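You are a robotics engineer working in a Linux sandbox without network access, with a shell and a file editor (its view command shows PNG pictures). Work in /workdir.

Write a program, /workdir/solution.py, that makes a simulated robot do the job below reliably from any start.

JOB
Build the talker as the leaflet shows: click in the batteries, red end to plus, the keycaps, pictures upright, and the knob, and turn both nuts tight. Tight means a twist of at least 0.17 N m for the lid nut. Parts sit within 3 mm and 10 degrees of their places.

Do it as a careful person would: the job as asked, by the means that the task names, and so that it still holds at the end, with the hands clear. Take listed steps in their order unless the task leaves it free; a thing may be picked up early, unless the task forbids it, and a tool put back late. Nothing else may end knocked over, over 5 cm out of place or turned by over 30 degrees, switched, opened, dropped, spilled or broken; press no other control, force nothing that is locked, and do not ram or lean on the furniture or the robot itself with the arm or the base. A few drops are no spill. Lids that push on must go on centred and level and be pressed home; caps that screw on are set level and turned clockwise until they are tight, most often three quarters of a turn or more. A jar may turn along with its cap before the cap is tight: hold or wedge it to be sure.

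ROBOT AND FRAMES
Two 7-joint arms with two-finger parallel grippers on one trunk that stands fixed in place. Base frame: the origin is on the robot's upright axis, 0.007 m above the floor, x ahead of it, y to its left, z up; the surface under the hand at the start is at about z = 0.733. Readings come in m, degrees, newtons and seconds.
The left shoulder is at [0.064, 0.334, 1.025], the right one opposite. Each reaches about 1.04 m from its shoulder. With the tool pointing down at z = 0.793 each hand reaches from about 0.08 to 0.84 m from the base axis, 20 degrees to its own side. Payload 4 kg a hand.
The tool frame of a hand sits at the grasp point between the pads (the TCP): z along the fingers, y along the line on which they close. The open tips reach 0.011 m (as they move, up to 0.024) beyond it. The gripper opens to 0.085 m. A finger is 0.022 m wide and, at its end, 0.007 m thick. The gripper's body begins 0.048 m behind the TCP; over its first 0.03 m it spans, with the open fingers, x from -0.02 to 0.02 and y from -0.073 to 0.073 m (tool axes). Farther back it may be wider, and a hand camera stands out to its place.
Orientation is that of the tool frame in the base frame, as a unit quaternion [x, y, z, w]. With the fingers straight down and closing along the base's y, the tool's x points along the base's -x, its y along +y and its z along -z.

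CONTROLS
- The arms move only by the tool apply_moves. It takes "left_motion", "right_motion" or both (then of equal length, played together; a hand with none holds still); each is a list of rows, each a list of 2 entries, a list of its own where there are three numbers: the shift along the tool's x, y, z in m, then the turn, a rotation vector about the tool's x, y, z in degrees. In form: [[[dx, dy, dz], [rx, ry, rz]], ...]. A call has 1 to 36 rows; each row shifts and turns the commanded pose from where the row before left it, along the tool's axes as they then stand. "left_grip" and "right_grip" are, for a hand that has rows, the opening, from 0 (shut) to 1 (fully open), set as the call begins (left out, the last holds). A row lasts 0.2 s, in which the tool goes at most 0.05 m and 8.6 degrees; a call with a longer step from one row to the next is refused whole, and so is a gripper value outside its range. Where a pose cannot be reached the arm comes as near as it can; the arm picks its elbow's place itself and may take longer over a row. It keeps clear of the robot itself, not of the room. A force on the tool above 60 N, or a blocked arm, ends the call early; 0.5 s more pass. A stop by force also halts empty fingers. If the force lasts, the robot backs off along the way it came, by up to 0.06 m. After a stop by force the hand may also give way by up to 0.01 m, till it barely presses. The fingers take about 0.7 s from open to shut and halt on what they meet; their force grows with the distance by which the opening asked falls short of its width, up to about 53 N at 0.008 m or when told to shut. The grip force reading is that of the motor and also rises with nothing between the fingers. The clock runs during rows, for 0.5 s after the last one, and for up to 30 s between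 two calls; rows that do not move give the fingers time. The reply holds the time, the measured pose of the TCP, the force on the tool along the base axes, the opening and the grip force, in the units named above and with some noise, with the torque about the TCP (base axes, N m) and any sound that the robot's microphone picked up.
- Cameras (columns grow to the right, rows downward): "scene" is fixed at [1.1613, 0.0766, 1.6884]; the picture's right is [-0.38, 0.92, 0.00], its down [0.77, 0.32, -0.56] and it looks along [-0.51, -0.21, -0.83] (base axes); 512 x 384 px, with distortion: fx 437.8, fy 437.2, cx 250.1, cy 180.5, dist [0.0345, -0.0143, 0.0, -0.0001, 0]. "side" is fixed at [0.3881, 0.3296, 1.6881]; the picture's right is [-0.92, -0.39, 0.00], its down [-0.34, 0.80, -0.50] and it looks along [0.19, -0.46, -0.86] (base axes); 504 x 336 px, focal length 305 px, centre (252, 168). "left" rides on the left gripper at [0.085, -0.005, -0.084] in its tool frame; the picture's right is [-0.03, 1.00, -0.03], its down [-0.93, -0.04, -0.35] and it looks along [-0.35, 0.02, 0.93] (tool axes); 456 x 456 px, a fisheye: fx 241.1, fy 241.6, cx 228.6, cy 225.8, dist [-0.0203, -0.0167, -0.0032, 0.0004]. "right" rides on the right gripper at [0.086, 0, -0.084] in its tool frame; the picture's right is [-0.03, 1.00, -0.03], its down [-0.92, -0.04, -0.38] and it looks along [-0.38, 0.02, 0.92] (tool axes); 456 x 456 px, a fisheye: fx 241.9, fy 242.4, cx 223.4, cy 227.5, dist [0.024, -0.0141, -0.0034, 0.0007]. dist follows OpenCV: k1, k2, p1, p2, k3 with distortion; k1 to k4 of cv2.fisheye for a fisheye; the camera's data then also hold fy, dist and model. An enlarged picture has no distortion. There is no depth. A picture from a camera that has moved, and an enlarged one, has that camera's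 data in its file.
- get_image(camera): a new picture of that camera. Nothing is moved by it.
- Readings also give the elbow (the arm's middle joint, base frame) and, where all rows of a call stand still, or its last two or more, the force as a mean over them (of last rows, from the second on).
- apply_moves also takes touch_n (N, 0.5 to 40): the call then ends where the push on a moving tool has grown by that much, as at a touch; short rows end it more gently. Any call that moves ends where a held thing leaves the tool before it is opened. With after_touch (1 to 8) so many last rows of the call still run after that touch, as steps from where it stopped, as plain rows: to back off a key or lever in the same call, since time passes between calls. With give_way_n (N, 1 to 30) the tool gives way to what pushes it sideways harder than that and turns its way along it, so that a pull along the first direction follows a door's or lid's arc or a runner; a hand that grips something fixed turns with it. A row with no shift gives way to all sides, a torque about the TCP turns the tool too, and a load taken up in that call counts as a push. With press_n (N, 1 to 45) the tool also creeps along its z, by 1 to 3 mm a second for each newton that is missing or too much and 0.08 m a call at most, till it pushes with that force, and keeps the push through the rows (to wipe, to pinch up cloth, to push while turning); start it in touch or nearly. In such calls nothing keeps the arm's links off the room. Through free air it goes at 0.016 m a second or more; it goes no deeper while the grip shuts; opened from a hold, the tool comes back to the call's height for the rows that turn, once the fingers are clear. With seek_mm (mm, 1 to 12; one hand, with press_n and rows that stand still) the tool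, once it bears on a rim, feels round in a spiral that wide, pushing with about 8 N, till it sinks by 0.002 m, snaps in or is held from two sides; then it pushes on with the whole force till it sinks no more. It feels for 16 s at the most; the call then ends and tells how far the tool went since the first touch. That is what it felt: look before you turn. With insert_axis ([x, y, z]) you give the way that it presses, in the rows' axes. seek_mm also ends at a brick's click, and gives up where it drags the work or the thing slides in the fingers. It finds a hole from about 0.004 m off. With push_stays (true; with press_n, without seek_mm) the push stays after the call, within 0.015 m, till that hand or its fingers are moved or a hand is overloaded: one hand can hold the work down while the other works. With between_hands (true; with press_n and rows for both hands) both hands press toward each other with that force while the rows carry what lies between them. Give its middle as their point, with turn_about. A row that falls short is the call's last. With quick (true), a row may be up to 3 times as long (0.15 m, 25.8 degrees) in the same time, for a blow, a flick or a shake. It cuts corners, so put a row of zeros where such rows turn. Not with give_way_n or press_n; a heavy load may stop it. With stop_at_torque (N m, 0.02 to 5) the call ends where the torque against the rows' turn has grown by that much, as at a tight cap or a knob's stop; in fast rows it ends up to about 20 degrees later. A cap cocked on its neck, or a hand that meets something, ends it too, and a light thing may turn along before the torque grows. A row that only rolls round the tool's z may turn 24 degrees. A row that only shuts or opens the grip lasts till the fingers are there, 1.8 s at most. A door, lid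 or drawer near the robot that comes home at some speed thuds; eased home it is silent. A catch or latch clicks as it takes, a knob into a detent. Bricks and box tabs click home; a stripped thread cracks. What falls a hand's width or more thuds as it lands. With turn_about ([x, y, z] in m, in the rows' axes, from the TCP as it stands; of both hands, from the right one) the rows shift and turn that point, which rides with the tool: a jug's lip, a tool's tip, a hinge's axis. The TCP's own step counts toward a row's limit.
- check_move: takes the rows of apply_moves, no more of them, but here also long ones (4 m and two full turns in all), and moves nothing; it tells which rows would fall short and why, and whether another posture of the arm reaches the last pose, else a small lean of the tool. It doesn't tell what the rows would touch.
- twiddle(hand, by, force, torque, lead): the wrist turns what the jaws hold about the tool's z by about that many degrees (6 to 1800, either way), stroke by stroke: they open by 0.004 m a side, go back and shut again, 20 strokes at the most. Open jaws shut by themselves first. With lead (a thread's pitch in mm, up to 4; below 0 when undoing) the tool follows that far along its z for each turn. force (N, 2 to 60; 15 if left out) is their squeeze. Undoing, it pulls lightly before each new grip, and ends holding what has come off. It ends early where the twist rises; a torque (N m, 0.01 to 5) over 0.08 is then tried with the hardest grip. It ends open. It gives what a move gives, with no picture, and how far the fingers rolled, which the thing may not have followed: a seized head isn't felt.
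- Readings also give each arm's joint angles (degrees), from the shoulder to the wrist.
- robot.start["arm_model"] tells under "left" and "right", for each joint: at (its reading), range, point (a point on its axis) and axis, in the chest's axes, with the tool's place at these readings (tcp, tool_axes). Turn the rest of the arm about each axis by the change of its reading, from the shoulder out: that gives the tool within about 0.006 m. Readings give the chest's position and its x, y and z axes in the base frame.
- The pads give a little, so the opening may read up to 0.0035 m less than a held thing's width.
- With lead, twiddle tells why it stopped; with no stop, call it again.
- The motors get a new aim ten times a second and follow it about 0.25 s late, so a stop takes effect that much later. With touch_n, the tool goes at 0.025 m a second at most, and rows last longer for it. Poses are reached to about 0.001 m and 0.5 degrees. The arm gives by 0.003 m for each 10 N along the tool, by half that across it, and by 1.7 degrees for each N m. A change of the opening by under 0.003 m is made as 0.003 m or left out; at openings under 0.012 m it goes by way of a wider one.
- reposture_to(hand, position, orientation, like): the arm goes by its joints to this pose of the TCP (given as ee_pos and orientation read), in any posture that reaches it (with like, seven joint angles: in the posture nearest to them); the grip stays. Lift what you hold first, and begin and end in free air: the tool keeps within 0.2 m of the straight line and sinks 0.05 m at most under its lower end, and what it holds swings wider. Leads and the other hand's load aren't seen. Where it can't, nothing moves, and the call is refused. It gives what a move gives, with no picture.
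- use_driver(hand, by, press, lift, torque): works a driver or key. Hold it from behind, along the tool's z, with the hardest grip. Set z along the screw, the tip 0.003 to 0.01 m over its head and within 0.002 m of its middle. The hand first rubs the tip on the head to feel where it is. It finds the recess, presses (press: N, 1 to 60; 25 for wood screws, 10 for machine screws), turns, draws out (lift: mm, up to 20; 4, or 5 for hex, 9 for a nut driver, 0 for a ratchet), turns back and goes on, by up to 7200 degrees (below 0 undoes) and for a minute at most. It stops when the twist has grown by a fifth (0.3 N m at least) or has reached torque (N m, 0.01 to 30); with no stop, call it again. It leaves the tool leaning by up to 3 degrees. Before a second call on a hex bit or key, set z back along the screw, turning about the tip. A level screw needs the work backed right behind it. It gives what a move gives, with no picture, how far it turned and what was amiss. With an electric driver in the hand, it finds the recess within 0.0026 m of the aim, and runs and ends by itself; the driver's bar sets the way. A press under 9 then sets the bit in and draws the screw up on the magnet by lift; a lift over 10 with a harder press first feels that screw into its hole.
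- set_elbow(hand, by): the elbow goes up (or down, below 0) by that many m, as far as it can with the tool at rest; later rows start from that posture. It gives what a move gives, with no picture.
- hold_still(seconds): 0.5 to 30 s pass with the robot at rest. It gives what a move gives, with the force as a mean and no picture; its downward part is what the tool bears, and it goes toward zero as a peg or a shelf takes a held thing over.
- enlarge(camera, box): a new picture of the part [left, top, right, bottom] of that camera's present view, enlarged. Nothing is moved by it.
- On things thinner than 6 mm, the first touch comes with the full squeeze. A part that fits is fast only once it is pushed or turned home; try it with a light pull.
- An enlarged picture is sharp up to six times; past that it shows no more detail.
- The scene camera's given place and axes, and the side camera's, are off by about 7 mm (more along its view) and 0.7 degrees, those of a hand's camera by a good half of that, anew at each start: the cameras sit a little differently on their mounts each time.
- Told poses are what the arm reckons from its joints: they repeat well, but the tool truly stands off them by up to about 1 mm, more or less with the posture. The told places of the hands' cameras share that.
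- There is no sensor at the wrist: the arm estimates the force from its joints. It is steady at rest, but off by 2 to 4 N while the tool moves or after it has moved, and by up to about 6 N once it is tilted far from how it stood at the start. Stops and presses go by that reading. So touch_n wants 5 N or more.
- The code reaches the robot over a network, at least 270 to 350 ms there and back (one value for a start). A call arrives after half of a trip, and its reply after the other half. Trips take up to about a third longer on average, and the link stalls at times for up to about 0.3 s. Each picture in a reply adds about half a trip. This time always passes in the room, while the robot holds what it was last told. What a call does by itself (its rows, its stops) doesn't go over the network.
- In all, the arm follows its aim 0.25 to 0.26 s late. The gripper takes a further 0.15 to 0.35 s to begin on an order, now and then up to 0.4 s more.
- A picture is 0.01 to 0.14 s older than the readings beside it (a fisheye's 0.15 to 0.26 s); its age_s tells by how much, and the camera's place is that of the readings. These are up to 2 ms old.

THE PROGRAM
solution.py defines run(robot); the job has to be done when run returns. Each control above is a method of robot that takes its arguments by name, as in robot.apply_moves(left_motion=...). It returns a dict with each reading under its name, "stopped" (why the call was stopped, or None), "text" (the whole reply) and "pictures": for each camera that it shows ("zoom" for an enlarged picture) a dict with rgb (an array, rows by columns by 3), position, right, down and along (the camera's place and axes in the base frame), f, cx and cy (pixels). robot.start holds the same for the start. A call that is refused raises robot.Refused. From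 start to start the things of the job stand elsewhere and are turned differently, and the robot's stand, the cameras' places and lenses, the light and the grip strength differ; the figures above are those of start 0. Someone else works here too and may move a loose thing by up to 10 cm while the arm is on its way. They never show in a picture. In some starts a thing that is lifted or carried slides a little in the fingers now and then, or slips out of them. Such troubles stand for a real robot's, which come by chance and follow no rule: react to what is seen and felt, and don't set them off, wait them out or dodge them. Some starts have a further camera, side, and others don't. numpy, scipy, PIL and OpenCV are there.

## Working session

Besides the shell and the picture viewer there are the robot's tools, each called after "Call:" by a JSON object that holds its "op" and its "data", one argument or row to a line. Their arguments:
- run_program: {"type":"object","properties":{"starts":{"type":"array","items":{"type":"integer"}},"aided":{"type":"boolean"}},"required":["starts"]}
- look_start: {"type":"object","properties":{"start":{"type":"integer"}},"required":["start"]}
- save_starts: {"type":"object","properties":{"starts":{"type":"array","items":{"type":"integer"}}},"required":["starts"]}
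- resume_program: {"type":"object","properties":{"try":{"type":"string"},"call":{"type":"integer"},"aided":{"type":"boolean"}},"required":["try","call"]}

Start 0 reads:
time_s: 0.0
left_ee_pos: [0.3743, 0.0365, 1.0314]
left_orientation: [0.0, 1.0, 0.0, 0.0]
left_ft_force: [0.0, 0.0, 0.0]
left_wrist_torque: [0.0, 0.0, 0.0]
left_width: 0.0852
left_finger_force: 0.0
left_joint angles: [44.0, 17.6, 1.6, 88.1, -0.5, 74.4, 137.6]
left_elbow: [0.1551, 0.2451, 1.426]
right_ee_pos: [0.492, -0.4266, 1.0736]
right_orientation: [0.0, 1.0, 0.001, 0.0]
right_ft_force: [0.0, 0.0, 0.0]
right_wrist_torque: [0.0, 0.0, 0.0]
right_width: 0.0852
right_finger_force: 0.1
right_joint angles: [28.0, 26.4, 65.3, 81.0, -23.9, 87.6, -144.2]
right_elbow: [0.234, -0.2479, 1.3991]
chest position: [0.0001, -0.0002, 1.0246]
chest axes: [[1.0, -0.0002, 0.0], [0.0002, 1.0, 0.0], [0.0, 0.0, 1.0]]
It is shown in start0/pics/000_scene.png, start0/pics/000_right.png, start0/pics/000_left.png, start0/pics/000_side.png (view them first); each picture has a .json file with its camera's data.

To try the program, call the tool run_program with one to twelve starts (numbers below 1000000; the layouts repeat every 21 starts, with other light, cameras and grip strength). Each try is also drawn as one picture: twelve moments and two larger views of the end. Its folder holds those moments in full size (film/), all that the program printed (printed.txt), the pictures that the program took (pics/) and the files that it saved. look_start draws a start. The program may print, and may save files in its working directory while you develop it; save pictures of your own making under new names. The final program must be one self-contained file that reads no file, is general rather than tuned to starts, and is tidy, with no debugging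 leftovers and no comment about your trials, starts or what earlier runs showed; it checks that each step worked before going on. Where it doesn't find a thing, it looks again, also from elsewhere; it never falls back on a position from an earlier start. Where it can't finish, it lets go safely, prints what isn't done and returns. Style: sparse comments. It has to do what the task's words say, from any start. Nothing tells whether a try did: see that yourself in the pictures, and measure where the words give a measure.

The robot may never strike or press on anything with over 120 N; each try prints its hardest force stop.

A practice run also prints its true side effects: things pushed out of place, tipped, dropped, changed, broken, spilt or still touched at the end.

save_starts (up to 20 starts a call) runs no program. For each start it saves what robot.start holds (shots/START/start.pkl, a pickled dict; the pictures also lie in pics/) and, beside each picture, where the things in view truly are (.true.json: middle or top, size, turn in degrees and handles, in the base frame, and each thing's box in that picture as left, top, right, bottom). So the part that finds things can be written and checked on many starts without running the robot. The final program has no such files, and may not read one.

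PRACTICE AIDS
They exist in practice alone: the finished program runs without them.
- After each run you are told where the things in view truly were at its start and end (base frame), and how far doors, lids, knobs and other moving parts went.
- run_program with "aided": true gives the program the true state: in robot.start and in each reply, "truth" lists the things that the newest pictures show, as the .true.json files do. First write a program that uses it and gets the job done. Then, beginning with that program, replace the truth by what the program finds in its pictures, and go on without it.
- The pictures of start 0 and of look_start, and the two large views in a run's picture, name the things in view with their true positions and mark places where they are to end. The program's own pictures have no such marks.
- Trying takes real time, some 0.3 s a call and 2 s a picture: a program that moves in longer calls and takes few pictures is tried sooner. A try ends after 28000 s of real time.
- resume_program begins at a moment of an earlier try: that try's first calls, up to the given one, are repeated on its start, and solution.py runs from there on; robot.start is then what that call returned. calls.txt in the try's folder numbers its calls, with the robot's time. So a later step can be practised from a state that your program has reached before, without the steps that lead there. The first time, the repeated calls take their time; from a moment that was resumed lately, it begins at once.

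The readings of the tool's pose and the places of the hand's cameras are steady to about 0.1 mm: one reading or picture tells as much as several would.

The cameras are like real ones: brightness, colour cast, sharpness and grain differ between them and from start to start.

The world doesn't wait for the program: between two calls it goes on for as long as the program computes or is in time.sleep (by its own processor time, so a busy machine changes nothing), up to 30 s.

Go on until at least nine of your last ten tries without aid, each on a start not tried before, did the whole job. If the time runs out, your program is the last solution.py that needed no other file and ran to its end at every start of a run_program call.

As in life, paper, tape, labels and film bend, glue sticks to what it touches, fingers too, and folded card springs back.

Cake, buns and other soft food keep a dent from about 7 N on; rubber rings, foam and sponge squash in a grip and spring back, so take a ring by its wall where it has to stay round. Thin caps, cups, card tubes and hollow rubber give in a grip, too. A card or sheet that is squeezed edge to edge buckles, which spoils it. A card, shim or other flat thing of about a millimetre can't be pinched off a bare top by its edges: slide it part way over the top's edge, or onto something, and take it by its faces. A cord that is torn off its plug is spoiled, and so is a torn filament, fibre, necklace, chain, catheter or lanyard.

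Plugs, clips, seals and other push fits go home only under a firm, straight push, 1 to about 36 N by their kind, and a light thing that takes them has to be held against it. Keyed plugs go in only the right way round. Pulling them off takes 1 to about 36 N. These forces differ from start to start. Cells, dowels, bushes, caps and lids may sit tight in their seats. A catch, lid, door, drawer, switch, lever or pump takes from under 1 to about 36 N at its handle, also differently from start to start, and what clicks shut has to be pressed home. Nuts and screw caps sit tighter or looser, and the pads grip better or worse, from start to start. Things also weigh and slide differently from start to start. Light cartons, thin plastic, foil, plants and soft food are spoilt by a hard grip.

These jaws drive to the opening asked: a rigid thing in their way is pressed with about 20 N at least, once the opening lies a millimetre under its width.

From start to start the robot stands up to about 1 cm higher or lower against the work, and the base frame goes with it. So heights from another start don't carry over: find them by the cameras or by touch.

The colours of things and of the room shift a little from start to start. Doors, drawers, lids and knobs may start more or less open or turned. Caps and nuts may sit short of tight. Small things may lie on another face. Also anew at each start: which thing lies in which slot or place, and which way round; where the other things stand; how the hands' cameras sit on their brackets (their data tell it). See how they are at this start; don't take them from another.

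```bash
cd /workdir && ls -laR . | head -50 && for f in start0/pics/*.json; do echo $f; cat $f; echo; done; nproc; free -g; python3 -V
```

```text
.:
total 16
drwxr-xr-x  4 agent agent 4096 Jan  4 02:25 .
drwxr-xr-x 22 root  root  4096 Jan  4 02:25 ..
drwxr-xr-x  2 agent agent 4096 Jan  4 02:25 pics
drwxr-xr-x  3 agent agent 4096 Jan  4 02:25 start0

./pics:
total 8
drwxr-xr-x 2 agent agent 4096 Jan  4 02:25 .
drwxr-xr-x 4 agent agent 4096 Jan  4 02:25 ..

./start0:
total 12
drwxr-xr-x 3 agent agent 4096 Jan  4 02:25 .
drwxr-xr-x 4 agent agent 4096 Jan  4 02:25 ..
drwxr-xr-x 2 agent agent 4096 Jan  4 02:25 pics

./start0/pics:
total 1164
drwxr-xr-x 2 agent agent   4096 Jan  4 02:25 .
drwxr-xr-x 3 agent agent   4096 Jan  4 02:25 ..
-rw-r--r-- 1 agent agent    273 Jan  1  1970 000_left.json
-rw-r--r-- 1 agent agent 271619 Jan  1  1970 000_left.png
-rw-r--r-- 1 agent agent    272 Jan  1  1970 000_right.json
-rw-r--r-- 1 agent agent 310369 Jan  1  1970 000_right.png
-rw-r--r-- 1 agent agent    271 Jan  1  1970 000_scene.json
-rw-r--r-- 1 agent agent 303075 Jan  1  1970 000_scene.png
-rw-r--r-- 1 agent agent    198 Jan  1  1970 000_side.json
-rw-r--r-- 1 agent agent 275015 Jan  1  1970 000_side.png
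start0/pics/000_left.json
{"position": [0.2899, 0.0315, 1.1153], "right": [0.0349, 0.9988, 0.0351], "down": [0.9346, -0.045, 0.3529], "along": [0.354, 0.0206, -0.935], "f": 241.1, "cx": 228.6, "cy": 225.8, "fy": 241.6, "dist": [-0.0203, -0.0167, -0.0032, 0.0004], "model": "fisheye", "age_s": 0.247}
start0/pics/000_right.json
{"position": [0.4056, -0.426, 1.1575], "right": [0.035, 0.9988, 0.0346], "down": [0.923, -0.0455, 0.3821], "along": [0.3833, 0.0186, -0.9235], "f": 241.9, "cx": 223.4, "cy": 227.5, "fy": 242.4, "dist": [0.024, -0.0141, -0.0034, 0.0007], "model": "fisheye", "age_s": 0.155}
start0/pics/000_scene.json
{"position": [1.1613, 0.0766, 1.6884], "right": [-0.3836, 0.9235, 0.0], "down": [0.768, 0.319, -0.5553], "along": [-0.5129, -0.213, -0.8316], "f": 437.8, "cx": 250.1, "cy": 180.5, "fy": 437.2, "dist": [0.0345, -0.0143, 0.0, -0.0001, 0], "model": "radial", "age_s": 0.057}
start0/pics/000_side.json
{"position": [0.3881, 0.3296, 1.6881], "right": [-0.9216, -0.3881, 0.0], "down": [-0.3357, 0.7972, -0.5018], "along": [0.1948, -0.4625, -0.865], "f": 305.4, "cx": 252.0, "cy": 168.0, "age_s": 0.081}
2
               total        used        free      shared  buff/cache   available
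Mem:               3           0           3           0           0           3
Swap:              0           0           0
Python 3.13.15
```

View /workdir/start0/pics/000_scene.png

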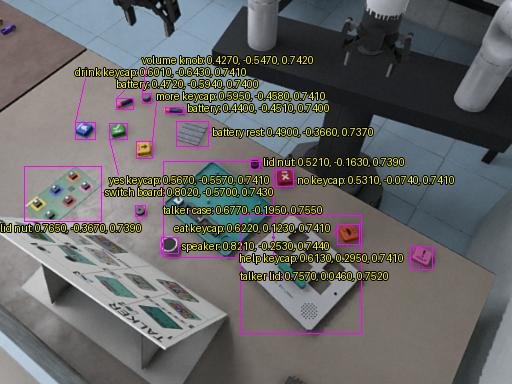

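View /workdir/start0/pics/000_right.png

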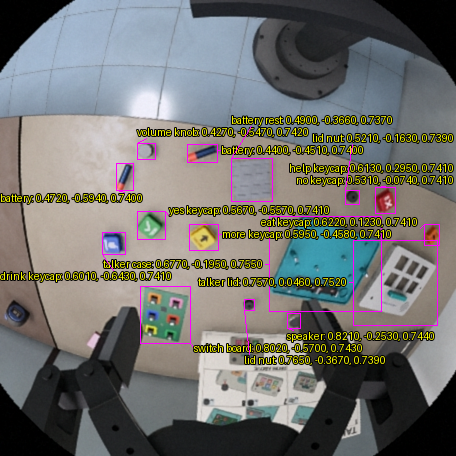

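View /workdir/start0/pics/000_left.png

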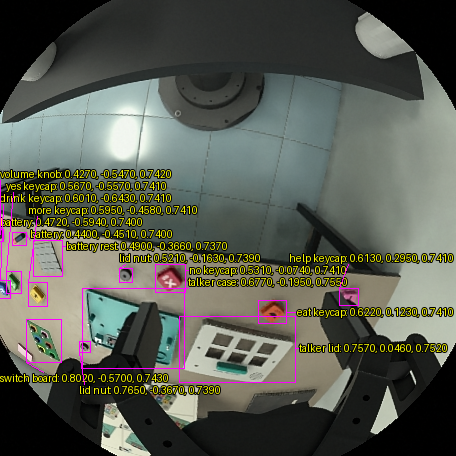

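View /workdir/start0/pics/000_side.png

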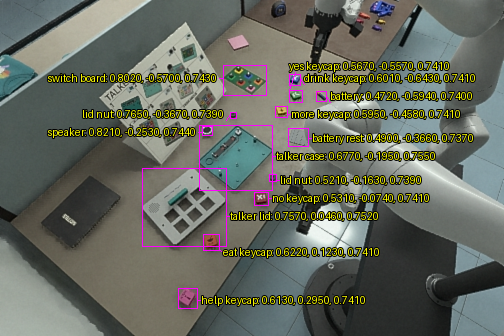

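Call:
{"op": "save_starts", "data": {
  "starts": [0,1,2,3,4,5,6,7,8,9,10,11,12,13,14,15,16,17,18,19]
}}

```text
shots/0: start.pkl, pics/000_scene.true.json, pics/000_right.true.json, pics/000_left.true.json, pics/000_side.true.json
shots/1: start.pkl, pics/000_scene.true.json, pics/000_right.true.json, pics/000_left.true.json, pics/000_side.true.json
shots/2: start.pkl, 
shots/3: start.pkl, 
shots/4: start.pkl, pics/000_scene.true.json, pics/000_right.true.json, pics/000_left.true.json, pics/000_side.true.json
shots/5: start.pkl, pics/000_scene.true.json, pics/000_right.true.json, pics/000_left.true.json, pics/000_side.true.json
shots/6: start.pkl, pics/000_scene.true.json, pics/000_right.true.json, pics/000_left.true.json, pics/000_side.true.json
shots/7: start.pkl, 
shots/8: start.pkl, pics/000_scene.true.json, pics/000_right.true.json, pics/000_left.true.json, pics/000_side.true.json
shots/9: start.pkl, pics/000_scene.true.json, pics/000_right.true.json, pics/000_left.true.json, pics/000_side.true.json
shots/10: start.pkl, pics/000_scene.true.json, pics/000_right.true.json, pics/000_left.true.json, pics/000_side.true.json
shots/11: start.pkl, pics/000_scene.true.json, pics/000_right.true.json, pics/000_left.true.json, pics/000_side.true.json
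shots/12: start.pkl, pics/000_scene.true.json, pics/000_right.true.json, pics/000_left.true.json, pics/000_side.true.json
shots/13: start.pkl, pics/000_scene.true.json, pics/000_right.true.json, pics/000_left.true.json, pics/000_side.true.json
shots/14: start.pkl, pics/000_scene.true.json, pics/000_right.true.json, pics/000_left.true.json, pics/000_side.true.json
shots/15: start.pkl, pics/000_scene.true.json, pics/000_right.true.json, pics/000_left.true.json, pics/000_side.true.json
shots/16: start.pkl, pics/000_scene.true.json, pics/000_right.true.json, pics/000_left.true.json, pics/000_side.true.json
shots/17: start.pkl, pics/000_scene.true.json, pics/000_right.true.json, pics/000_left.true.json, pics/000_side.true.json
shots/18: start.pkl, pics/000_scene.true.json, pics/000_right.true.json, pics/000_left.true.json, pics/000_side.true.json
shots/19: start.pkl, pics/000_scene.true.json, pics/000_right.true.json, pics/000_left.true.json, pics/000_side.true.json
```

```bash
cd /workdir; ls -R shots/0 shots/2; cat shots/0/pics/000_scene.true.json; python3 -c "
import pickle
d=pickle.load(open('shots/0/start.pkl','rb'))
for k,v in d.items():
    if k=='pictures':
        for c,p in v.items(): print(c,{a:(b if a!='rgb' else b.shape) for a,b in p.items()})
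    else: print(k,v)
"; pip list 2>/dev/null
```

```text
shots/0:
pics
start.pkl

shots/0/pics:
000_left.json
000_left.png
000_left.true.json
000_right.json
000_right.png
000_right.true.json
000_scene.json
000_scene.png
000_scene.true.json
000_side.json
000_side.png
000_side.true.json

shots/2:
pics
start.pkl

shots/2/pics:
000_left.json
000_left.png
000_right.json
000_right.png
000_scene.json
000_scene.png
000_side.json
000_side.png
{"time_s": 0.0, "things": [{"name": "talker case", "centre": [0.677, -0.195, 0.755], "size": [0.216, 0.18, 0.043], "yaw": -108.0, "tilt": 0, "foot_top_z": [0.733, 0.776], "box": [163, 161, 273, 257]}, {"name": "speaker", "centre": [0.821, -0.253, 0.744], "size": [0.038, 0.038, 0.021], "yaw": 25.0, "tilt": 0, "foot_top_z": [0.733, 0.754], "box": [161, 237, 178, 253]}, {"name": "switch board", "centre": [0.802, -0.57, 0.743], "size": [0.16, 0.1, 0.019], "yaw": 164.0, "tilt": 0, "foot_top_z": [0.733, 0.752], "box": [24, 166, 101, 221]}, {"name": "talker lid", "centre": [0.757, 0.046, 0.752], "size": [0.216, 0.18, 0.038], "yaw": -113.0, "tilt": 0, "foot_top_z": [0.733, 0.771], "box": [240, 215, 361, 333]}, {"name": "battery", "centre": [0.472, -0.594, 0.74], "size": [0.05, 0.014, 0.014], "yaw": -32.0, "tilt": 0, "foot_top_z": [0.733, 0.747], "box": [116, 98, 133, 109]}, {"name": "battery", "centre": [0.44, -0.451, 0.74], "size": [0.05, 0.014, 0.014], "yaw": -73.0, "tilt": 0, "foot_top_z": [0.733, 0.747], "box": [165, 107, 183, 113]}, {"name": "more keycap", "centre": [0.595, -0.458, 0.741], "size": [0.041, 0.041, 0.016], "yaw": 34.0, "tilt": 0, "foot_top_z": [0.733, 0.749], "box": [136, 141, 152, 158]}, {"name": "drink keycap", "centre": [0.601, -0.643, 0.741], "size": [0.041, 0.041, 0.016], "yaw": -3.0, "tilt": 0, "foot_top_z": [0.733, 0.749],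 "box": [75, 122, 95, 139]}, {"name": "eat keycap", "centre": [0.622, 0.123, 0.741], "size": [0.041, 0.041, 0.016], "yaw": -138.0, "tilt": 0, "foot_top_z": [0.733, 0.749], "box": [337, 224, 359, 244]}, {"name": "yes keycap", "centre": [0.567, -0.557, 0.741], "size": [0.041, 0.041, 0.016], "yaw": 134.0, "tilt": 0, "foot_top_z": [0.733, 0.749], "box": [109, 123, 127, 139]}, {"name": "no keycap", "centre": [0.531, -0.074, 0.741], "size": [0.041, 0.041, 0.016], "yaw": -60.0, "tilt": 0, "foot_top_z": [0.733, 0.749], "box": [276, 169, 293, 186]}, {"name": "help keycap", "centre": [0.613, 0.295, 0.741], "size": [0.041, 0.041, 0.016], "yaw": 82.0, "tilt": 0, "foot_top_z": [0.733, 0.749], "box": [410, 246, 432, 269]}, {"name": "lid nut", "centre": [0.521, -0.163, 0.739], "size": [0.024, 0.024, 0.012], "yaw": -37.0, "tilt": 0, "foot_top_z": [0.733, 0.745], "box": [250, 159, 259, 169]}, {"name": "lid nut", "centre": [0.765, -0.367, 0.739], "size": [0.024, 0.024, 0.012], "yaw": 1.0, "tilt": 0, "foot_top_z": [0.733, 0.745], "box": [135, 205, 145, 216]}, {"name": "volume knob", "centre": [0.427, -0.547, 0.742], "size": [0.026, 0.026, 0.017], "yaw": -79.0, "tilt": 0, "foot_top_z": [0.733, 0.75], "box": [142, 93, 151, 103]}, {"name": "battery rest", "centre": [0.49, -0.366, 0.737], "size": [0.066, 0.072, 0.008], "yaw": -86.0, "tilt": 0, "foot_top_z": [0.733, 0.741], "box": [176, 121, 208, 146]}]}stopped None
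text time_s: 0.0
left_ee_pos: [0.3743, 0.0365, 1.0314]
left_orientation: [0.0, 1.0, 0.0, 0.0]
left_ft_force: [0.0, 0.0, 0.0]
left_wrist_torque: [0.0, 0.0, 0.0]
left_width: 0.0852
left_finger_force: 0.0
left_joint angles: [44.0, 17.6, 1.6, 88.1, -0.5, 74.4, 137.6]
left_elbow: [0.1551, 0.2451, 1.426]
right_ee_pos: [0.492, -0.4266, 1.0736]
right_orientation: [0.0, 1.0, 0.001, 0.0]
right_ft_force: [0.0, 0.0, 0.0]
right_wrist_torque: [0.0, 0.0, 0.0]
right_width: 0.0852
right_finger_force: 0.1
right_joint angles: [28.0, 26.4, 65.3, 81.0, -23.9, 87.6, -144.2]
right_elbow: [0.234, -0.2479, 1.3991]
chest position: [0.0001, -0.0002, 1.0246]
chest axes: [[1.0, -0.0002, 0.0], [0.0002, 1.0, 0.0], [0.0, 0.0, 1.0]]
time_s 0.0
left_ee_pos [0.3743, 0.0365, 1.0314]
left_orientation [0.0, 1.0, 0.0, 0.0]
left_ft_force [0.0, 0.0, 0.0]
left_wrist_torque [0.0, 0.0, 0.0]
left_width 0.0852
left_finger_force 0.0
left_joint angles [44.0, 17.6, 1.6, 88.1, -0.5, 74.4, 137.6]
left_elbow [0.1551, 0.2451, 1.426]
right_ee_pos [0.492, -0.4266, 1.0736]
right_orientation [0.0, 1.0, 0.001, 0.0]
right_ft_force [0.0, 0.0, 0.0]
right_wrist_torque [0.0, 0.0, 0.0]
right_width 0.0852
right_finger_force 0.1
right_joint angles [28.0, 26.4, 65.3, 81.0, -23.9, 87.6, -144.2]
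right_elbow [0.234, -0.2479, 1.3991]
chest position [0.0001, -0.0002, 1.0246]
chest axes [[1.0, -0.0002, 0.0], [0.0002, 1.0, 0.0], [0.0, 0.0, 1.0]]
scene {'position': array([1.1613, 0.0766, 1.6884]), 'right': array([-0.3836,  0.9235,  0.    ]), 'down': array([ 0.768 ,  0.319 , -0.5553]), 'along': array([-0.5129, -0.213 , -0.8316]), 'f': 437.8, 'cx': 250.1, 'cy': 180.5, 'fy': 437.2, 'dist': array([ 0.0345, -0.0143,  0.    , -0.0001,  0.    ]), 'model': 'radial', 'age_s': 0.057, 'rgb': (384, 512, 3)}
right {'position': array([ 0.4056, -0.426 ,  1.1575]), 'right': array([0.035 , 0.9988, 0.0346]), 'down': array([ 0.923 , -0.0455,  0.3821]), 'along': array([ 0.3833,  0.0186, -0.9235]), 'f': 241.9, 'cx': 223.4, 'cy': 227.5, 'fy': 242.4, 'dist': array([ 0.024 , -0.0141, -0.0034,  0.0007]), 'model': 'fisheye', 'age_s': 0.155, 'rgb': (456, 456, 3)}
left {'position': array([0.2899, 0.0315, 1.1153]), 'right': array([0.0349, 0.9988, 0.0351]), 'down': array([ 0.9346, -0.045 ,  0.3529]), 'along': array([ 0.354 ,  0.0206, -0.935 ]), 'f': 241.1, 'cx': 228.6, 'cy': 225.8, 'fy': 241.6, 'dist': array([-0.0203, -0.0167, -0.0032,  0.0004]), 'model': 'fisheye', 'age_s': 0.247, 'rgb': (456, 456, 3)}
side {'position': array([0.3881, 0.3296, 1.6881]), 'right': array([-0.9216, -0.3881,  0.    ]), 'down': array([-0.3357,  0.7972, -0.5018]), 'along': array([ 0.1948, -0.4625, -0.865 ]), 'f': 305.4, 'cx': 252.0, 'cy': 168.0, 'age_s': 0.081, 'rgb': (336, 504, 3)}
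arm_model {'left': {'at': [44.02, 17.59, 1.59, 88.08, -0.49, 74.36, 137.63], 'range': [[-175.0, 175.0], [-126.0, 126.0], [-175.0, 175.0], [2.0, 145.0], [-175.0, 175.0], [-117.0, 117.0], [-175.0, 175.0]], 'point': [[0.06, 0.33, -0.1284], [0.0637, 0.3339, 0.0], [0.1139, 0.2943, 0.2005], [0.1553, 0.2454, 0.401], [0.2992, 0.1054, 0.3447], [0.3744, 0.0366, 0.3161], [0.3743, 0.0365, 0.1487]], 'axis': [[0.0, 0.0, -1.0], [0.695, 0.719, 0.0], [0.2173, -0.21, 0.9533], [0.6757, 0.7371, 0.0084], [0.7113, -0.649, -0.27], [0.674, 0.7387, 0.0001], [-0.0002, 0.0004, -1.0]], 'slides': [False, False, False, False, False, False, False], 'tcp': [0.3743, 0.0365, 0.0066], 'tool_axes': [[-1.0, 0.0002, 0.0002], [0.0002, 1.0, 0.0003], [-0.0002, 0.0004, -1.0]]}, 'right': {'at': [27.99, 26.38, 65.26, 80.95, -23.91, 87.56, -144.16], 'range': [[-175.0, 175.0], [-126.0, 126.0], [-175.0, 175.0], [2.0, 145.0], [-175.0, 175.0], [-117.0, 117.0], [-175.0, 175.0]], 'point': [[0.06, -0.33, -0.1284], [0.0625, -0.3347, 0.0], [0.1481, -0.2965, 0.1885], [0.234, -0.2478, 0.3744], [0.406, -0.3651, 0.3629], [0.4919, -0.4269, 0.3583], [0.4921, -0.4266, 0.1909]], 'axis': [[0.0, 0.0, 1.0], [-0.4693, 0.883, 0.0], [-0.3924, -0.2086, -0.8958], [0.522, 0.7514, -0.4036], [-0.8096, 0.5854, 0.0428], [0.586, 0.8103, 0.0014], [-0.0006, -0.0012, 1.0]], 'slides': [False, False, False, False, False, False, False], 'tcp': [0.4922, -0.4264, 0.0488], 'tool_axes': [[-1.0, 0.0005, -0.0006], [0.0005, 1.0, 0.0012], [0.0006, 0.0012, -1.0]]}}
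```

Call:
{"op": "save_starts", "data": {
  "starts": [20]
}}

```text
shots/20: start.pkl, pics/000_scene.true.json, pics/000_right.true.json, pics/000_left.true.json, pics/000_side.true.json
```

```bash
cd /workdir && python3 -c "
import cv2, numpy as np, os
for cam in ['scene','side','right','left']:
  for part in range(2):
    ims=[]
    for s in range(part*12,part*12+12):
        p=f'shots/{s}/pics/000_{cam}.png'
        im=cv2.imread(p) if os.path.exists(p) else np.zeros((10,10,3),np.uint8)
        if part==0 or s<21: print(s,cam,im.shape)
        im=cv2.resize(im,(512,384) if cam in('scene','side') else (456,456))
        cv2.putText(im,str(s),(5,25),0,1,(0,255,255),2)
        ims.append(im)
    cv2.imwrite(f'/tmp/m_{cam}{part}.png',np.vstack([np.hstack(ims[i*4:i*4+4]) for i in range(3)]))
"; python3 -c "
import cv2, scipy, numpy, PIL; print(cv2.__version__, scipy.__version__, numpy.__version__, PIL.__version__)"; python3 -c "import matplotlib" ; python3 -c "import torch"; which gcc cc g++
```

```text
0 scene (384, 512, 3)
1 scene (384, 512, 3)
2 scene (384, 512, 3)
3 scene (384, 512, 3)
4 scene (384, 512, 3)
5 scene (384, 512, 3)
6 scene (384, 512, 3)
7 scene (384, 512, 3)
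8 scene (384, 512, 3)
9 scene (384, 512, 3)
10 scene (384, 512, 3)
11 scene (384, 512, 3)
12 scene (384, 512, 3)
13 scene (384, 512, 3)
14 scene (384, 512, 3)
15 scene (384, 512, 3)
16 scene (384, 512, 3)
17 scene (384, 512, 3)
18 scene (384, 512, 3)
19 scene (384, 512, 3)
20 scene (384, 512, 3)
0 side (336, 504, 3)
1 side (336, 504, 3)
2 side (336, 504, 3)
3 side (336, 504, 3)
4 side (336, 504, 3)
5 side (336, 504, 3)
6 side (336, 504, 3)
7 side (336, 504, 3)
8 side (336, 504, 3)
9 side (336, 504, 3)
10 side (336, 504, 3)
11 side (336, 504, 3)
12 side (336, 504, 3)
13 side (336, 504, 3)
14 side (336, 504, 3)
15 side (336, 504, 3)
16 side (336, 504, 3)
17 side (336, 504, 3)
18 side (336, 504, 3)
19 side (336, 504, 3)
20 side (336, 504, 3)
0 right (456, 456, 3)
1 right (456, 456, 3)
2 right (456, 456, 3)
3 right (456, 456, 3)
4 right (456, 456, 3)
5 right (456, 456, 3)
6 right (456, 456, 3)
7 right (456, 456, 3)
8 right (456, 456, 3)
9 right (456, 456, 3)
10 right (456, 456, 3)
11 right (456, 456, 3)
12 right (456, 456, 3)
13 right (456, 456, 3)
14 right (456, 456, 3)
15 right (456, 456, 3)
16 right (456, 456, 3)
17 right (456, 456, 3)
18 right (456, 456, 3)
19 right (456, 456, 3)
20 right (456, 456, 3)
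0 left (456, 456, 3)
1 left (456, 456, 3)
2 left (456, 456, 3)
3 left (456, 456, 3)
4 left (456, 456, 3)
5 left (456, 456, 3)
6 left (456, 456, 3)
7 left (456, 456, 3)
8 left (456, 456, 3)
9 left (456, 456, 3)
10 left (456, 456, 3)
11 left (456, 456, 3)
12 left (456, 456, 3)
13 left (456, 456, 3)
14 left (456, 456, 3)
15 left (456, 456, 3)
16 left (456, 456, 3)
17 left (456, 456, 3)
18 left (456, 456, 3)
19 left (456, 456, 3)
20 left (456, 456, 3)
4.12.0 1.16.1 2.3.5 12.3.0Traceback (most recent call last):
  File "<string>", line 1, in <module>
    import matplotlib
ModuleNotFoundError: No module named 'matplotlib'
Traceback (most recent call last):
  File "<string>", line 1, in <module>
    import torch
ModuleNotFoundError: No module named 'torch'
which: no gcc in (/usr/local/sbin:/usr/local/bin:/usr/sbin:/usr/bin:/sbin:/bin)
which: no cc in (/usr/local/sbin:/usr/local/bin:/usr/sbin:/usr/bin:/sbin:/bin)
which: no g++ in (/usr/local/sbin:/usr/local/bin:/usr/sbin:/usr/bin:/sbin:/bin)
```

View /tmp/m_scene0.png

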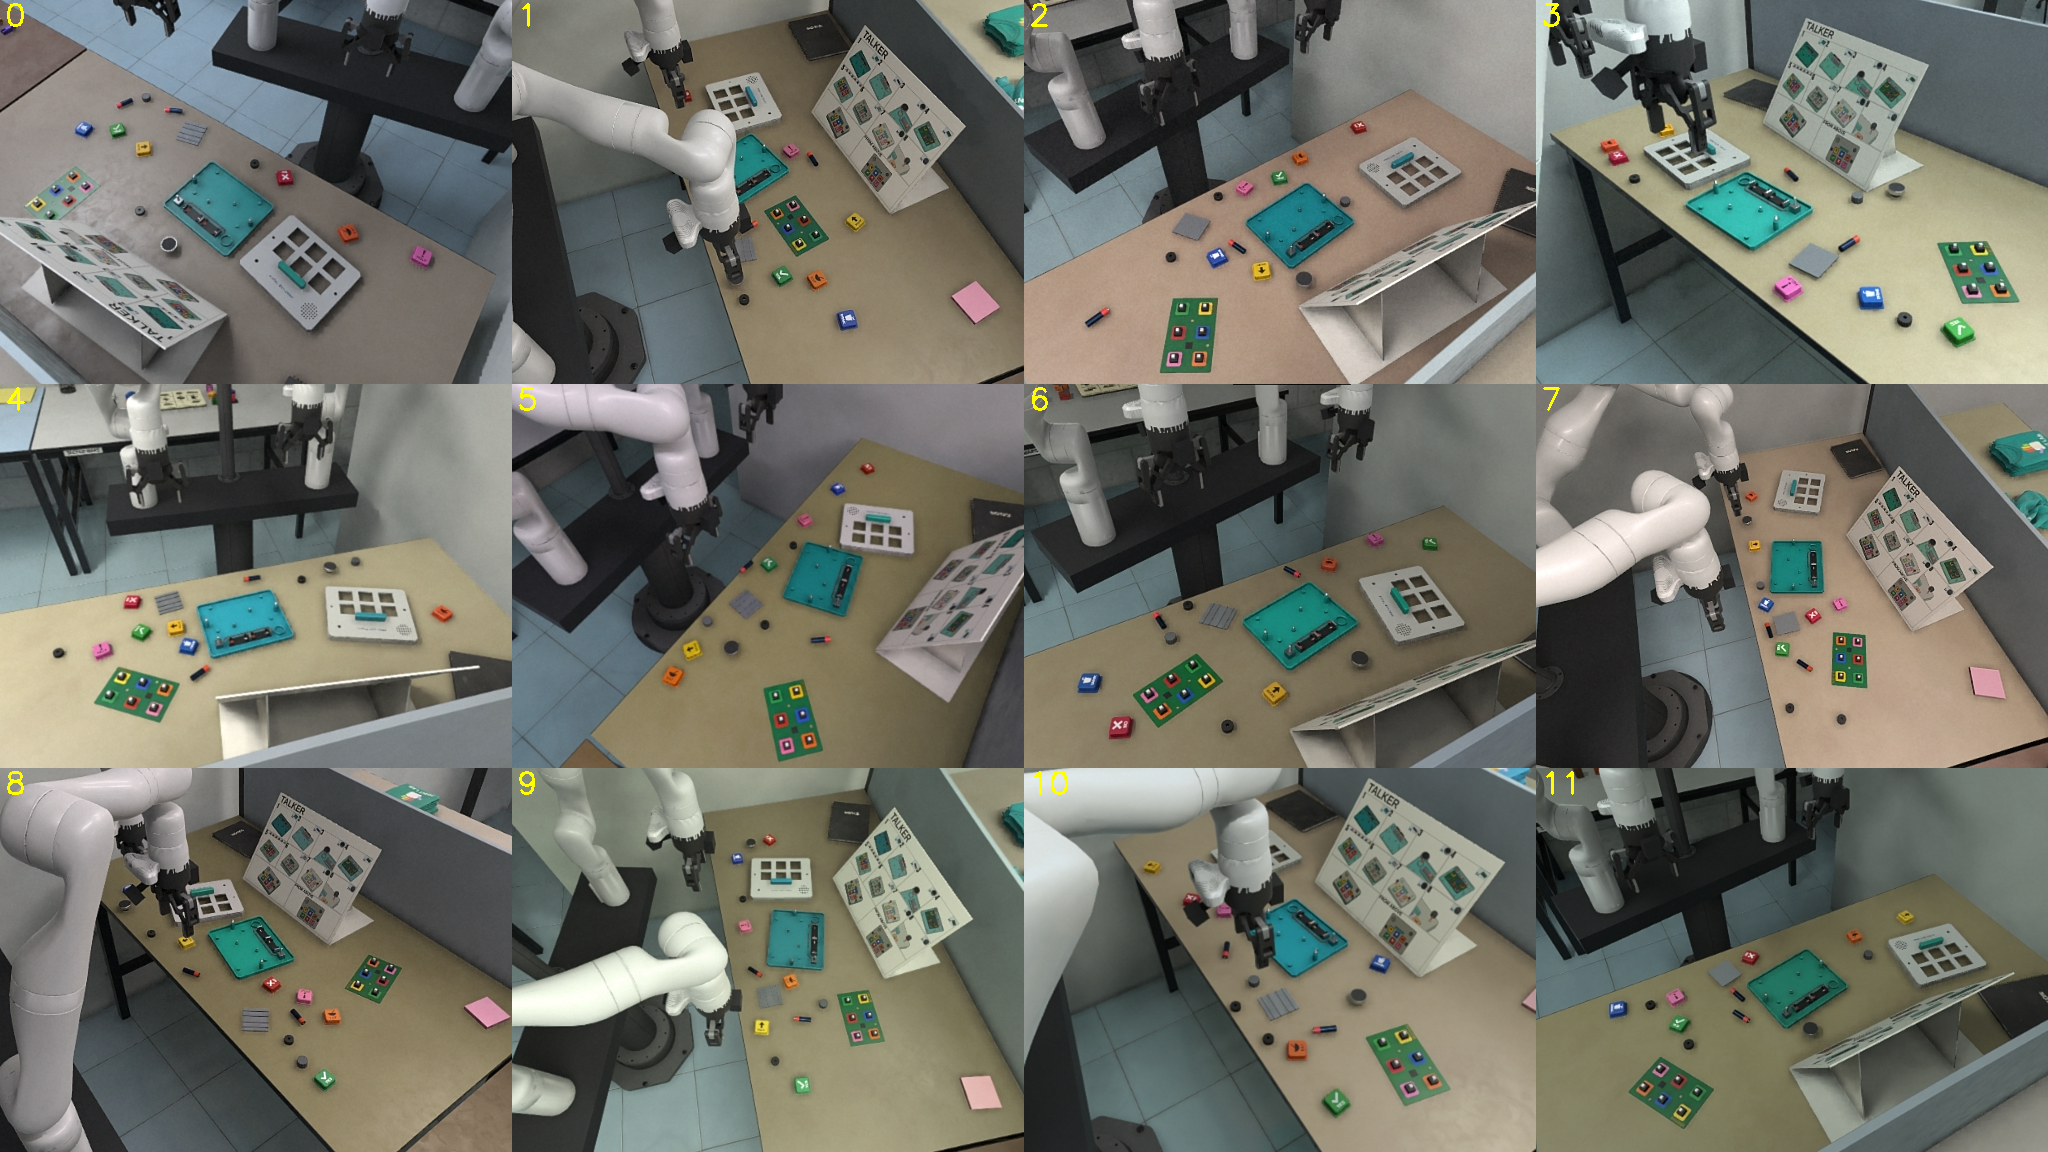

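View /tmp/m_scene1.png

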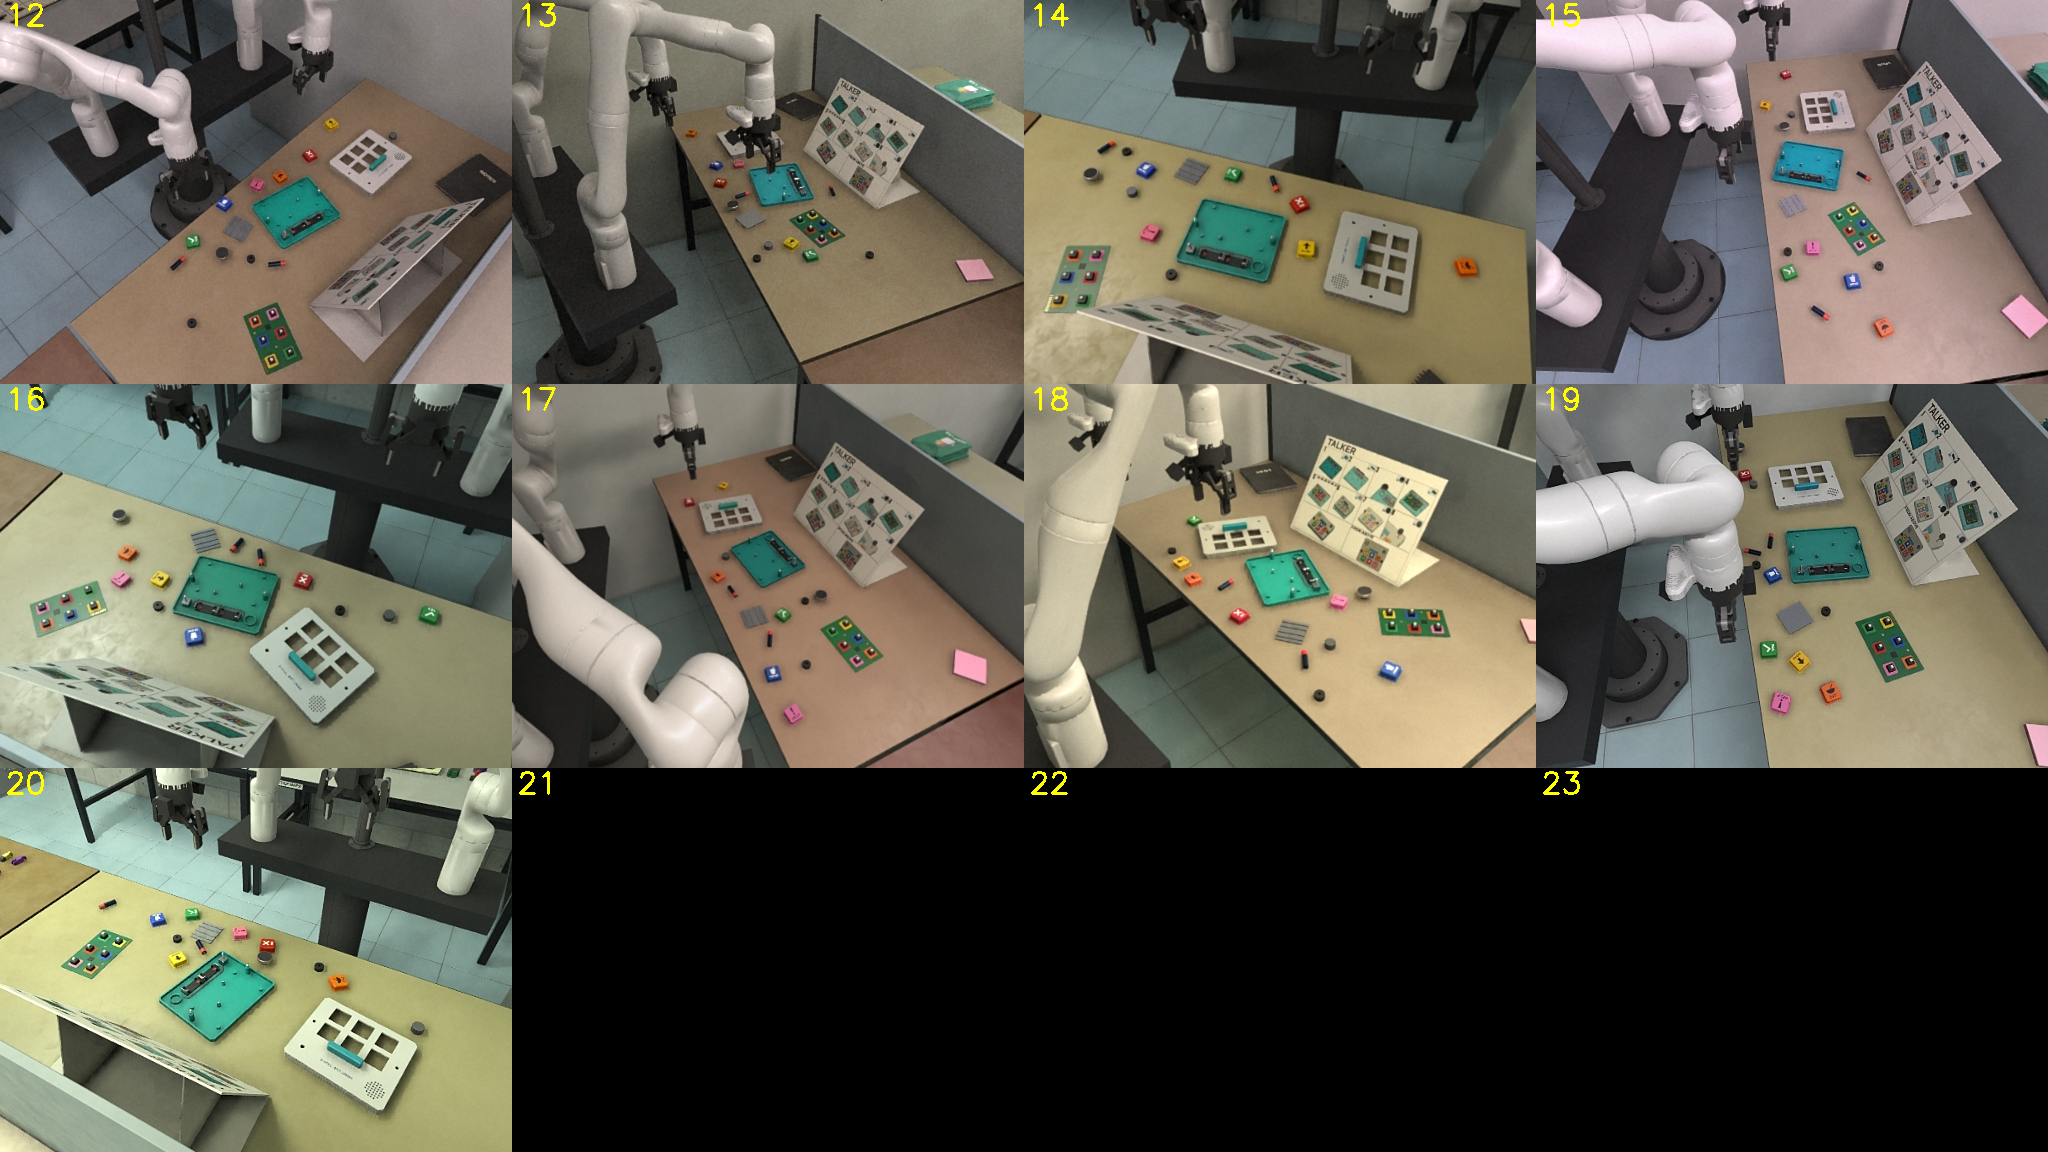

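```bash
cd /workdir && cat > tab.py <<'E'
import json,glob,pickle,numpy as np
allp={}
for s in range(21):
    th={}
    for f in glob.glob(f'shots/{s}/pics/*.true.json'):
        for t in json.load(open(f))['things']:
            th[(t['name'],tuple(t['centre']))]=t
    d=pickle.load(open(f'shots/{s}/start.pkl','rb'))
    o=f"{s} n={len(th)} L{d['left_ee_pos']} R{d['right_ee_pos']} "
    for (n,c),t in sorted(th.items()):
        allp.setdefault(n,[]).append(list(c)+[t['yaw'],t['tilt']]+t['size'])
        if n in('talker case','talker lid','switch board'): o+=f"{n[-4:]} {c} {t['yaw']} | "
    print(o)
np.set_printoptions(suppress=True,linewidth=200)
for n,v in allp.items():
    v=np.array(v); print(n,len(v),v.min(0),v.max(0))
E
python3 tab.py
```

```text
0 n=16 L[0.3743, 0.0365, 1.0314] R[0.492, -0.4266, 1.0736] oard (0.802, -0.57, 0.743) 164.0 | case (0.677, -0.195, 0.755) -108.0 |  lid (0.757, 0.046, 0.752) -113.0 | 
1 n=16 L[0.5392, 0.0715, 1.0405] R[0.4965, -0.3831, 1.0321] oard (0.732, -0.218, 0.758) 98.0 | case (0.663, 0.004, 0.77) -164.0 |  lid (0.766, 0.247, 0.768) -92.0 | 
2 n=0 L[0.5225, 0.1499, 1.0302] R[0.4725, -0.2693, 1.028] 
3 n=0 L[0.4865, 0.2417, 1.0427] R[0.4464, -0.111, 1.0437] 
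4 n=16 L[0.4394, 0.1359, 1.0518] R[0.4827, -0.2506, 0.998] oard (0.877, -0.355, 0.755) 61.0 | case (0.722, -0.085, 0.767) -84.0 |  lid (0.765, 0.241, 0.765) -106.0 | 
5 n=16 L[0.4436, 0.1217, 1.0688] R[0.4974, -0.2196, 1.0018] oard (0.811, -0.37, 0.746) -47.0 | case (0.706, 0.018, 0.758) -80.0 |  lid (0.768, 0.263, 0.755) 19.0 | 
6 n=16 L[0.5094, 0.1887, 0.9749] R[0.4694, -0.2754, 1.0693] oard (0.635, -0.443, 0.748) -90.0 | case (0.679, -0.132, 0.76) -93.0 |  lid (0.814, 0.109, 0.757) 155.0 | 
7 n=0 L[0.5609, 0.2788, 0.9782] R[0.4449, -0.1156, 1.0763] 
8 n=16 L[0.5114, 0.1842, 0.9741] R[0.4385, -0.1376, 1.0541] oard (0.928, -0.314, 0.742) 20.0 | case (0.731, -0.014, 0.754) -101.0 |  lid (0.741, 0.238, 0.752) -21.0 | 
9 n=16 L[0.4314, 0.1602, 1.0655] R[0.5083, -0.1909, 1.0048] oard (0.881, -0.101, 0.756) -80.0 | case (0.698, 0.161, 0.768) -94.0 |  lid (0.644, 0.411, 0.766) -179.0 | 
10 n=16 L[0.5026, 0.3746, 1.0456] R[0.5262, -0.1335, 1.026] oard (0.771, -0.319, 0.757) -95.0 | case (0.724, 0.096, 0.769) -77.0 |  lid (0.765, 0.442, 0.767) 8.0 | 
11 n=16 L[0.5126, 0.1806, 1.0353] R[0.4654, -0.2806, 1.059] oard (0.76, -0.471, 0.752) -159.0 | case (0.708, -0.071, 0.763) -90.0 |  lid (0.867, 0.31, 0.761) 71.0 | 
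12 n=16 L[0.5045, 0.2014, 0.9909] R[0.5544, -0.2928, 0.9821] oard (0.924, -0.343, 0.748) 161.0 | case (0.691, -0.031, 0.76) -100.0 |  lid (0.716, 0.286, 0.758) -88.0 | 
13 n=16 L[0.3734, -0.0452, 1.0133] R[0.4278, -0.4916, 1.0629] oard (0.637, -0.498, 0.751) -92.0 | case (0.683, -0.251, 0.763) -113.0 |  lid (0.764, 0.049, 0.76) 166.0 | 
14 n=16 L[0.4385, 0.1374, 1.0549] R[0.436, -0.3241, 1.0795] oard (0.837, -0.492, 0.745) -174.0 | case (0.702, -0.175, 0.756) -98.0 |  lid (0.719, 0.149, 0.754) 170.0 | 
15 n=16 L[0.5002, 0.3973, 1.0344] R[0.4517, -0.0876, 1.0488] oard (0.772, -0.06, 0.749) -58.0 | case (0.626, 0.175, 0.761) 171.0 |  lid (0.684, 0.446, 0.759) -81.0 | 
16 n=16 L[0.4382, 0.1371, 1.0511] R[0.4855, -0.3631, 1.0027] oard (0.853, -0.517, 0.742) -41.0 | case (0.678, -0.185, 0.754) -85.0 |  lid (0.776, 0.065, 0.752) -118.0 | 
17 n=15 L[0.5122, 0.3618, 1.0072] R[0.4796, -0.554, 1.0192] oard (0.884, -0.196, 0.742) -72.0 | case (0.722, 0.18, 0.754) -69.0 |  lid (0.631, 0.437, 0.752) 4.0 | 
18 n=16 L[0.4981, 0.217, 0.9849] R[0.5097, -0.1898, 1.0419] oard (0.804, -0.561, 0.747) -48.0 | case (0.715, -0.212, 0.759) -117.0 |  lid (0.752, 0.037, 0.756) -31.0 | 
19 n=16 L[0.5238, 0.1438, 0.9912] R[0.4906, -0.3048, 0.9994] oard (0.853, -0.304, 0.757) -78.0 | case (0.756, -0.019, 0.769) 178.0 |  lid (0.741, 0.262, 0.766) -177.0 | 
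20 n=16 L[0.451, 0.0907, 1.0742] R[0.5563, -0.2897, 0.9723] oard (0.806, -0.411, 0.741) 4.0 | case (0.771, -0.061, 0.753) 169.0 |  lid (0.768, 0.265, 0.751) -97.0 | 
battery 36 [   0.44    -0.594    0.739 -173.       0.       0.05     0.014    0.014] [  0.866   0.134   0.756 176.      0.      0.05    0.014   0.014]
battery rest 17 [   0.49    -0.378    0.736 -109.       0.       0.066    0.072    0.008] [  0.639   0.01    0.753 114.    180.      0.066   0.072   0.008]
drink keycap 18 [   0.478   -0.643    0.74  -168.       0.       0.041    0.041    0.016] [  0.867   0.506   0.757 155.      0.      0.041   0.041   0.016]
eat keycap 18 [   0.517   -0.475    0.74  -154.       0.       0.041    0.041    0.016] [  0.823   0.433   0.757 174.      0.      0.041   0.041   0.016]
help keycap 18 [   0.524   -0.445    0.74  -156.       0.       0.041    0.041    0.016] [  0.822   0.295   0.757 156.      0.      0.041   0.041   0.016]
lid nut 36 [   0.404   -0.687    0.738 -159.       0.       0.024    0.024    0.012] [  0.828   0.32    0.755 173.      0.      0.024   0.024   0.012]
more keycap 18 [   0.446   -0.515    0.74  -177.       0.       0.041    0.041    0.016] [  0.874   0.627   0.757 168.      0.      0.041   0.041   0.016]
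no keycap 18 [   0.482   -0.576    0.74  -174.       0.       0.041    0.041    0.016] [  0.683   0.672   0.757 142.      0.      0.041   0.041   0.016]
speaker 18 [   0.479   -0.565    0.742 -119.       0.       0.038    0.038    0.021] [  0.849   0.577   0.759 156.      0.      0.038   0.038   0.021]
switch board 18 [   0.635   -0.57     0.741 -174.       0.       0.16     0.1      0.019] [  0.928  -0.06    0.758 164.      0.      0.16    0.1     0.019]
talker case 18 [   0.626   -0.251    0.753 -164.       0.       0.216    0.18     0.043] [  0.771   0.18    0.77  178.      0.      0.216   0.18    0.043]
talker lid 18 [   0.631    0.037    0.751 -179.       0.       0.216    0.18     0.038] [  0.867   0.446   0.768 170.      0.      0.216   0.18    0.038]
volume knob 18 [   0.427   -0.547    0.74  -178.       0.       0.026    0.026    0.017] [  0.774   0.435   0.757 175.      0.      0.026   0.026   0.017]
yes keycap 18 [   0.511   -0.587    0.74  -145.       0.       0.041    0.041    0.016] [  0.721   0.343   0.757 152.      0.      0.041   0.041   0.016]
```

```bash
cd /workdir && cat > solution.py <<'E'
import numpy as np, pickle, time
from scipy.spatial.transform import Rotation as Rot

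def down(yaw=0., tilt=0.):
    return Rot.from_euler('z', yaw, degrees=True) * Rot.from_quat([0,1,0,0]) * Rot.from_euler('y', tilt, degrees=True)

class Arm:
    def __init__(s, robot, h):
        s.r, s.h = robot, h
        s.p = np.array(robot.start[h+'_ee_pos']); s.R = Rot.from_quat(robot.start[h+'_orientation'])
    def go(s, p, R=None, grip=None, **kw):
        R = s.R if R is None else R
        p = np.array(p, float)
        rv = (s.R.inv()*R).as_rotvec()
        n = max(1, int(np.ceil(max(np.linalg.norm(p-s.p)/0.04, np.degrees(np.linalg.norm(rv))/8))))
        rows = []
        c = s.R
        for i in range(n):
            rows.append([list(c.inv().apply((p-s.p)/n)), list(np.degrees(rv)/n)])
            c = c*Rot.from_rotvec(rv/n)
        rows.append([[0,0,0],[0,0,0]])
        a = {s.h+'_motion': rows}
        if grip is not None: a[s.h+'_grip'] = grip
        o = s.r.apply_moves(**a, **kw)
        s.p, s.R = p, R
        return o

def run(robot):
    print(dir(robot))
    R = Arm(robot, 'right'); L = Arm(robot, 'left')
    t = time.time()
    o = robot.enlarge(camera='side', box=[95, 15, 235, 170]); print(o['text'], {k:{a:(b if a!='rgb' else b.shape) for a,b in v.items()} for k,v in o['pictures'].items()}, time.time()-t)
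    L.go([0.4, 0.3, 1.03])
    o = R.go([0.80, -0.22, 1.08], down(0, -35)); print(o['text'], o['pictures'].keys(), o.keys(), time.time()-t)
    o = robot.get_image(camera='right'); print(o['text'], time.time()-t)
    o = robot.enlarge(camera='right', box=[60, 40, 390, 370]); print(o['text'], {k:{a:(b if a!='rgb' else b.shape) for a,b in v.items()} for k,v in o['pictures'].items()}, time.time()-t)
    o = R.go([0.72, -0.195, 0.90], down(0, 0))
    o = robot.get_image(camera='right'); print(o['text'], time.time()-t)
    o = robot.enlarge(camera='right', box=[100, 60, 340, 300]); print(o['text'], {k:{a:(b if a!='rgb' else b.shape) for a,b in v.items()} for k,v in o['pictures'].items()}, time.time()-t)
    print(o.get('truth'))
E
```

```text
(no output)
```

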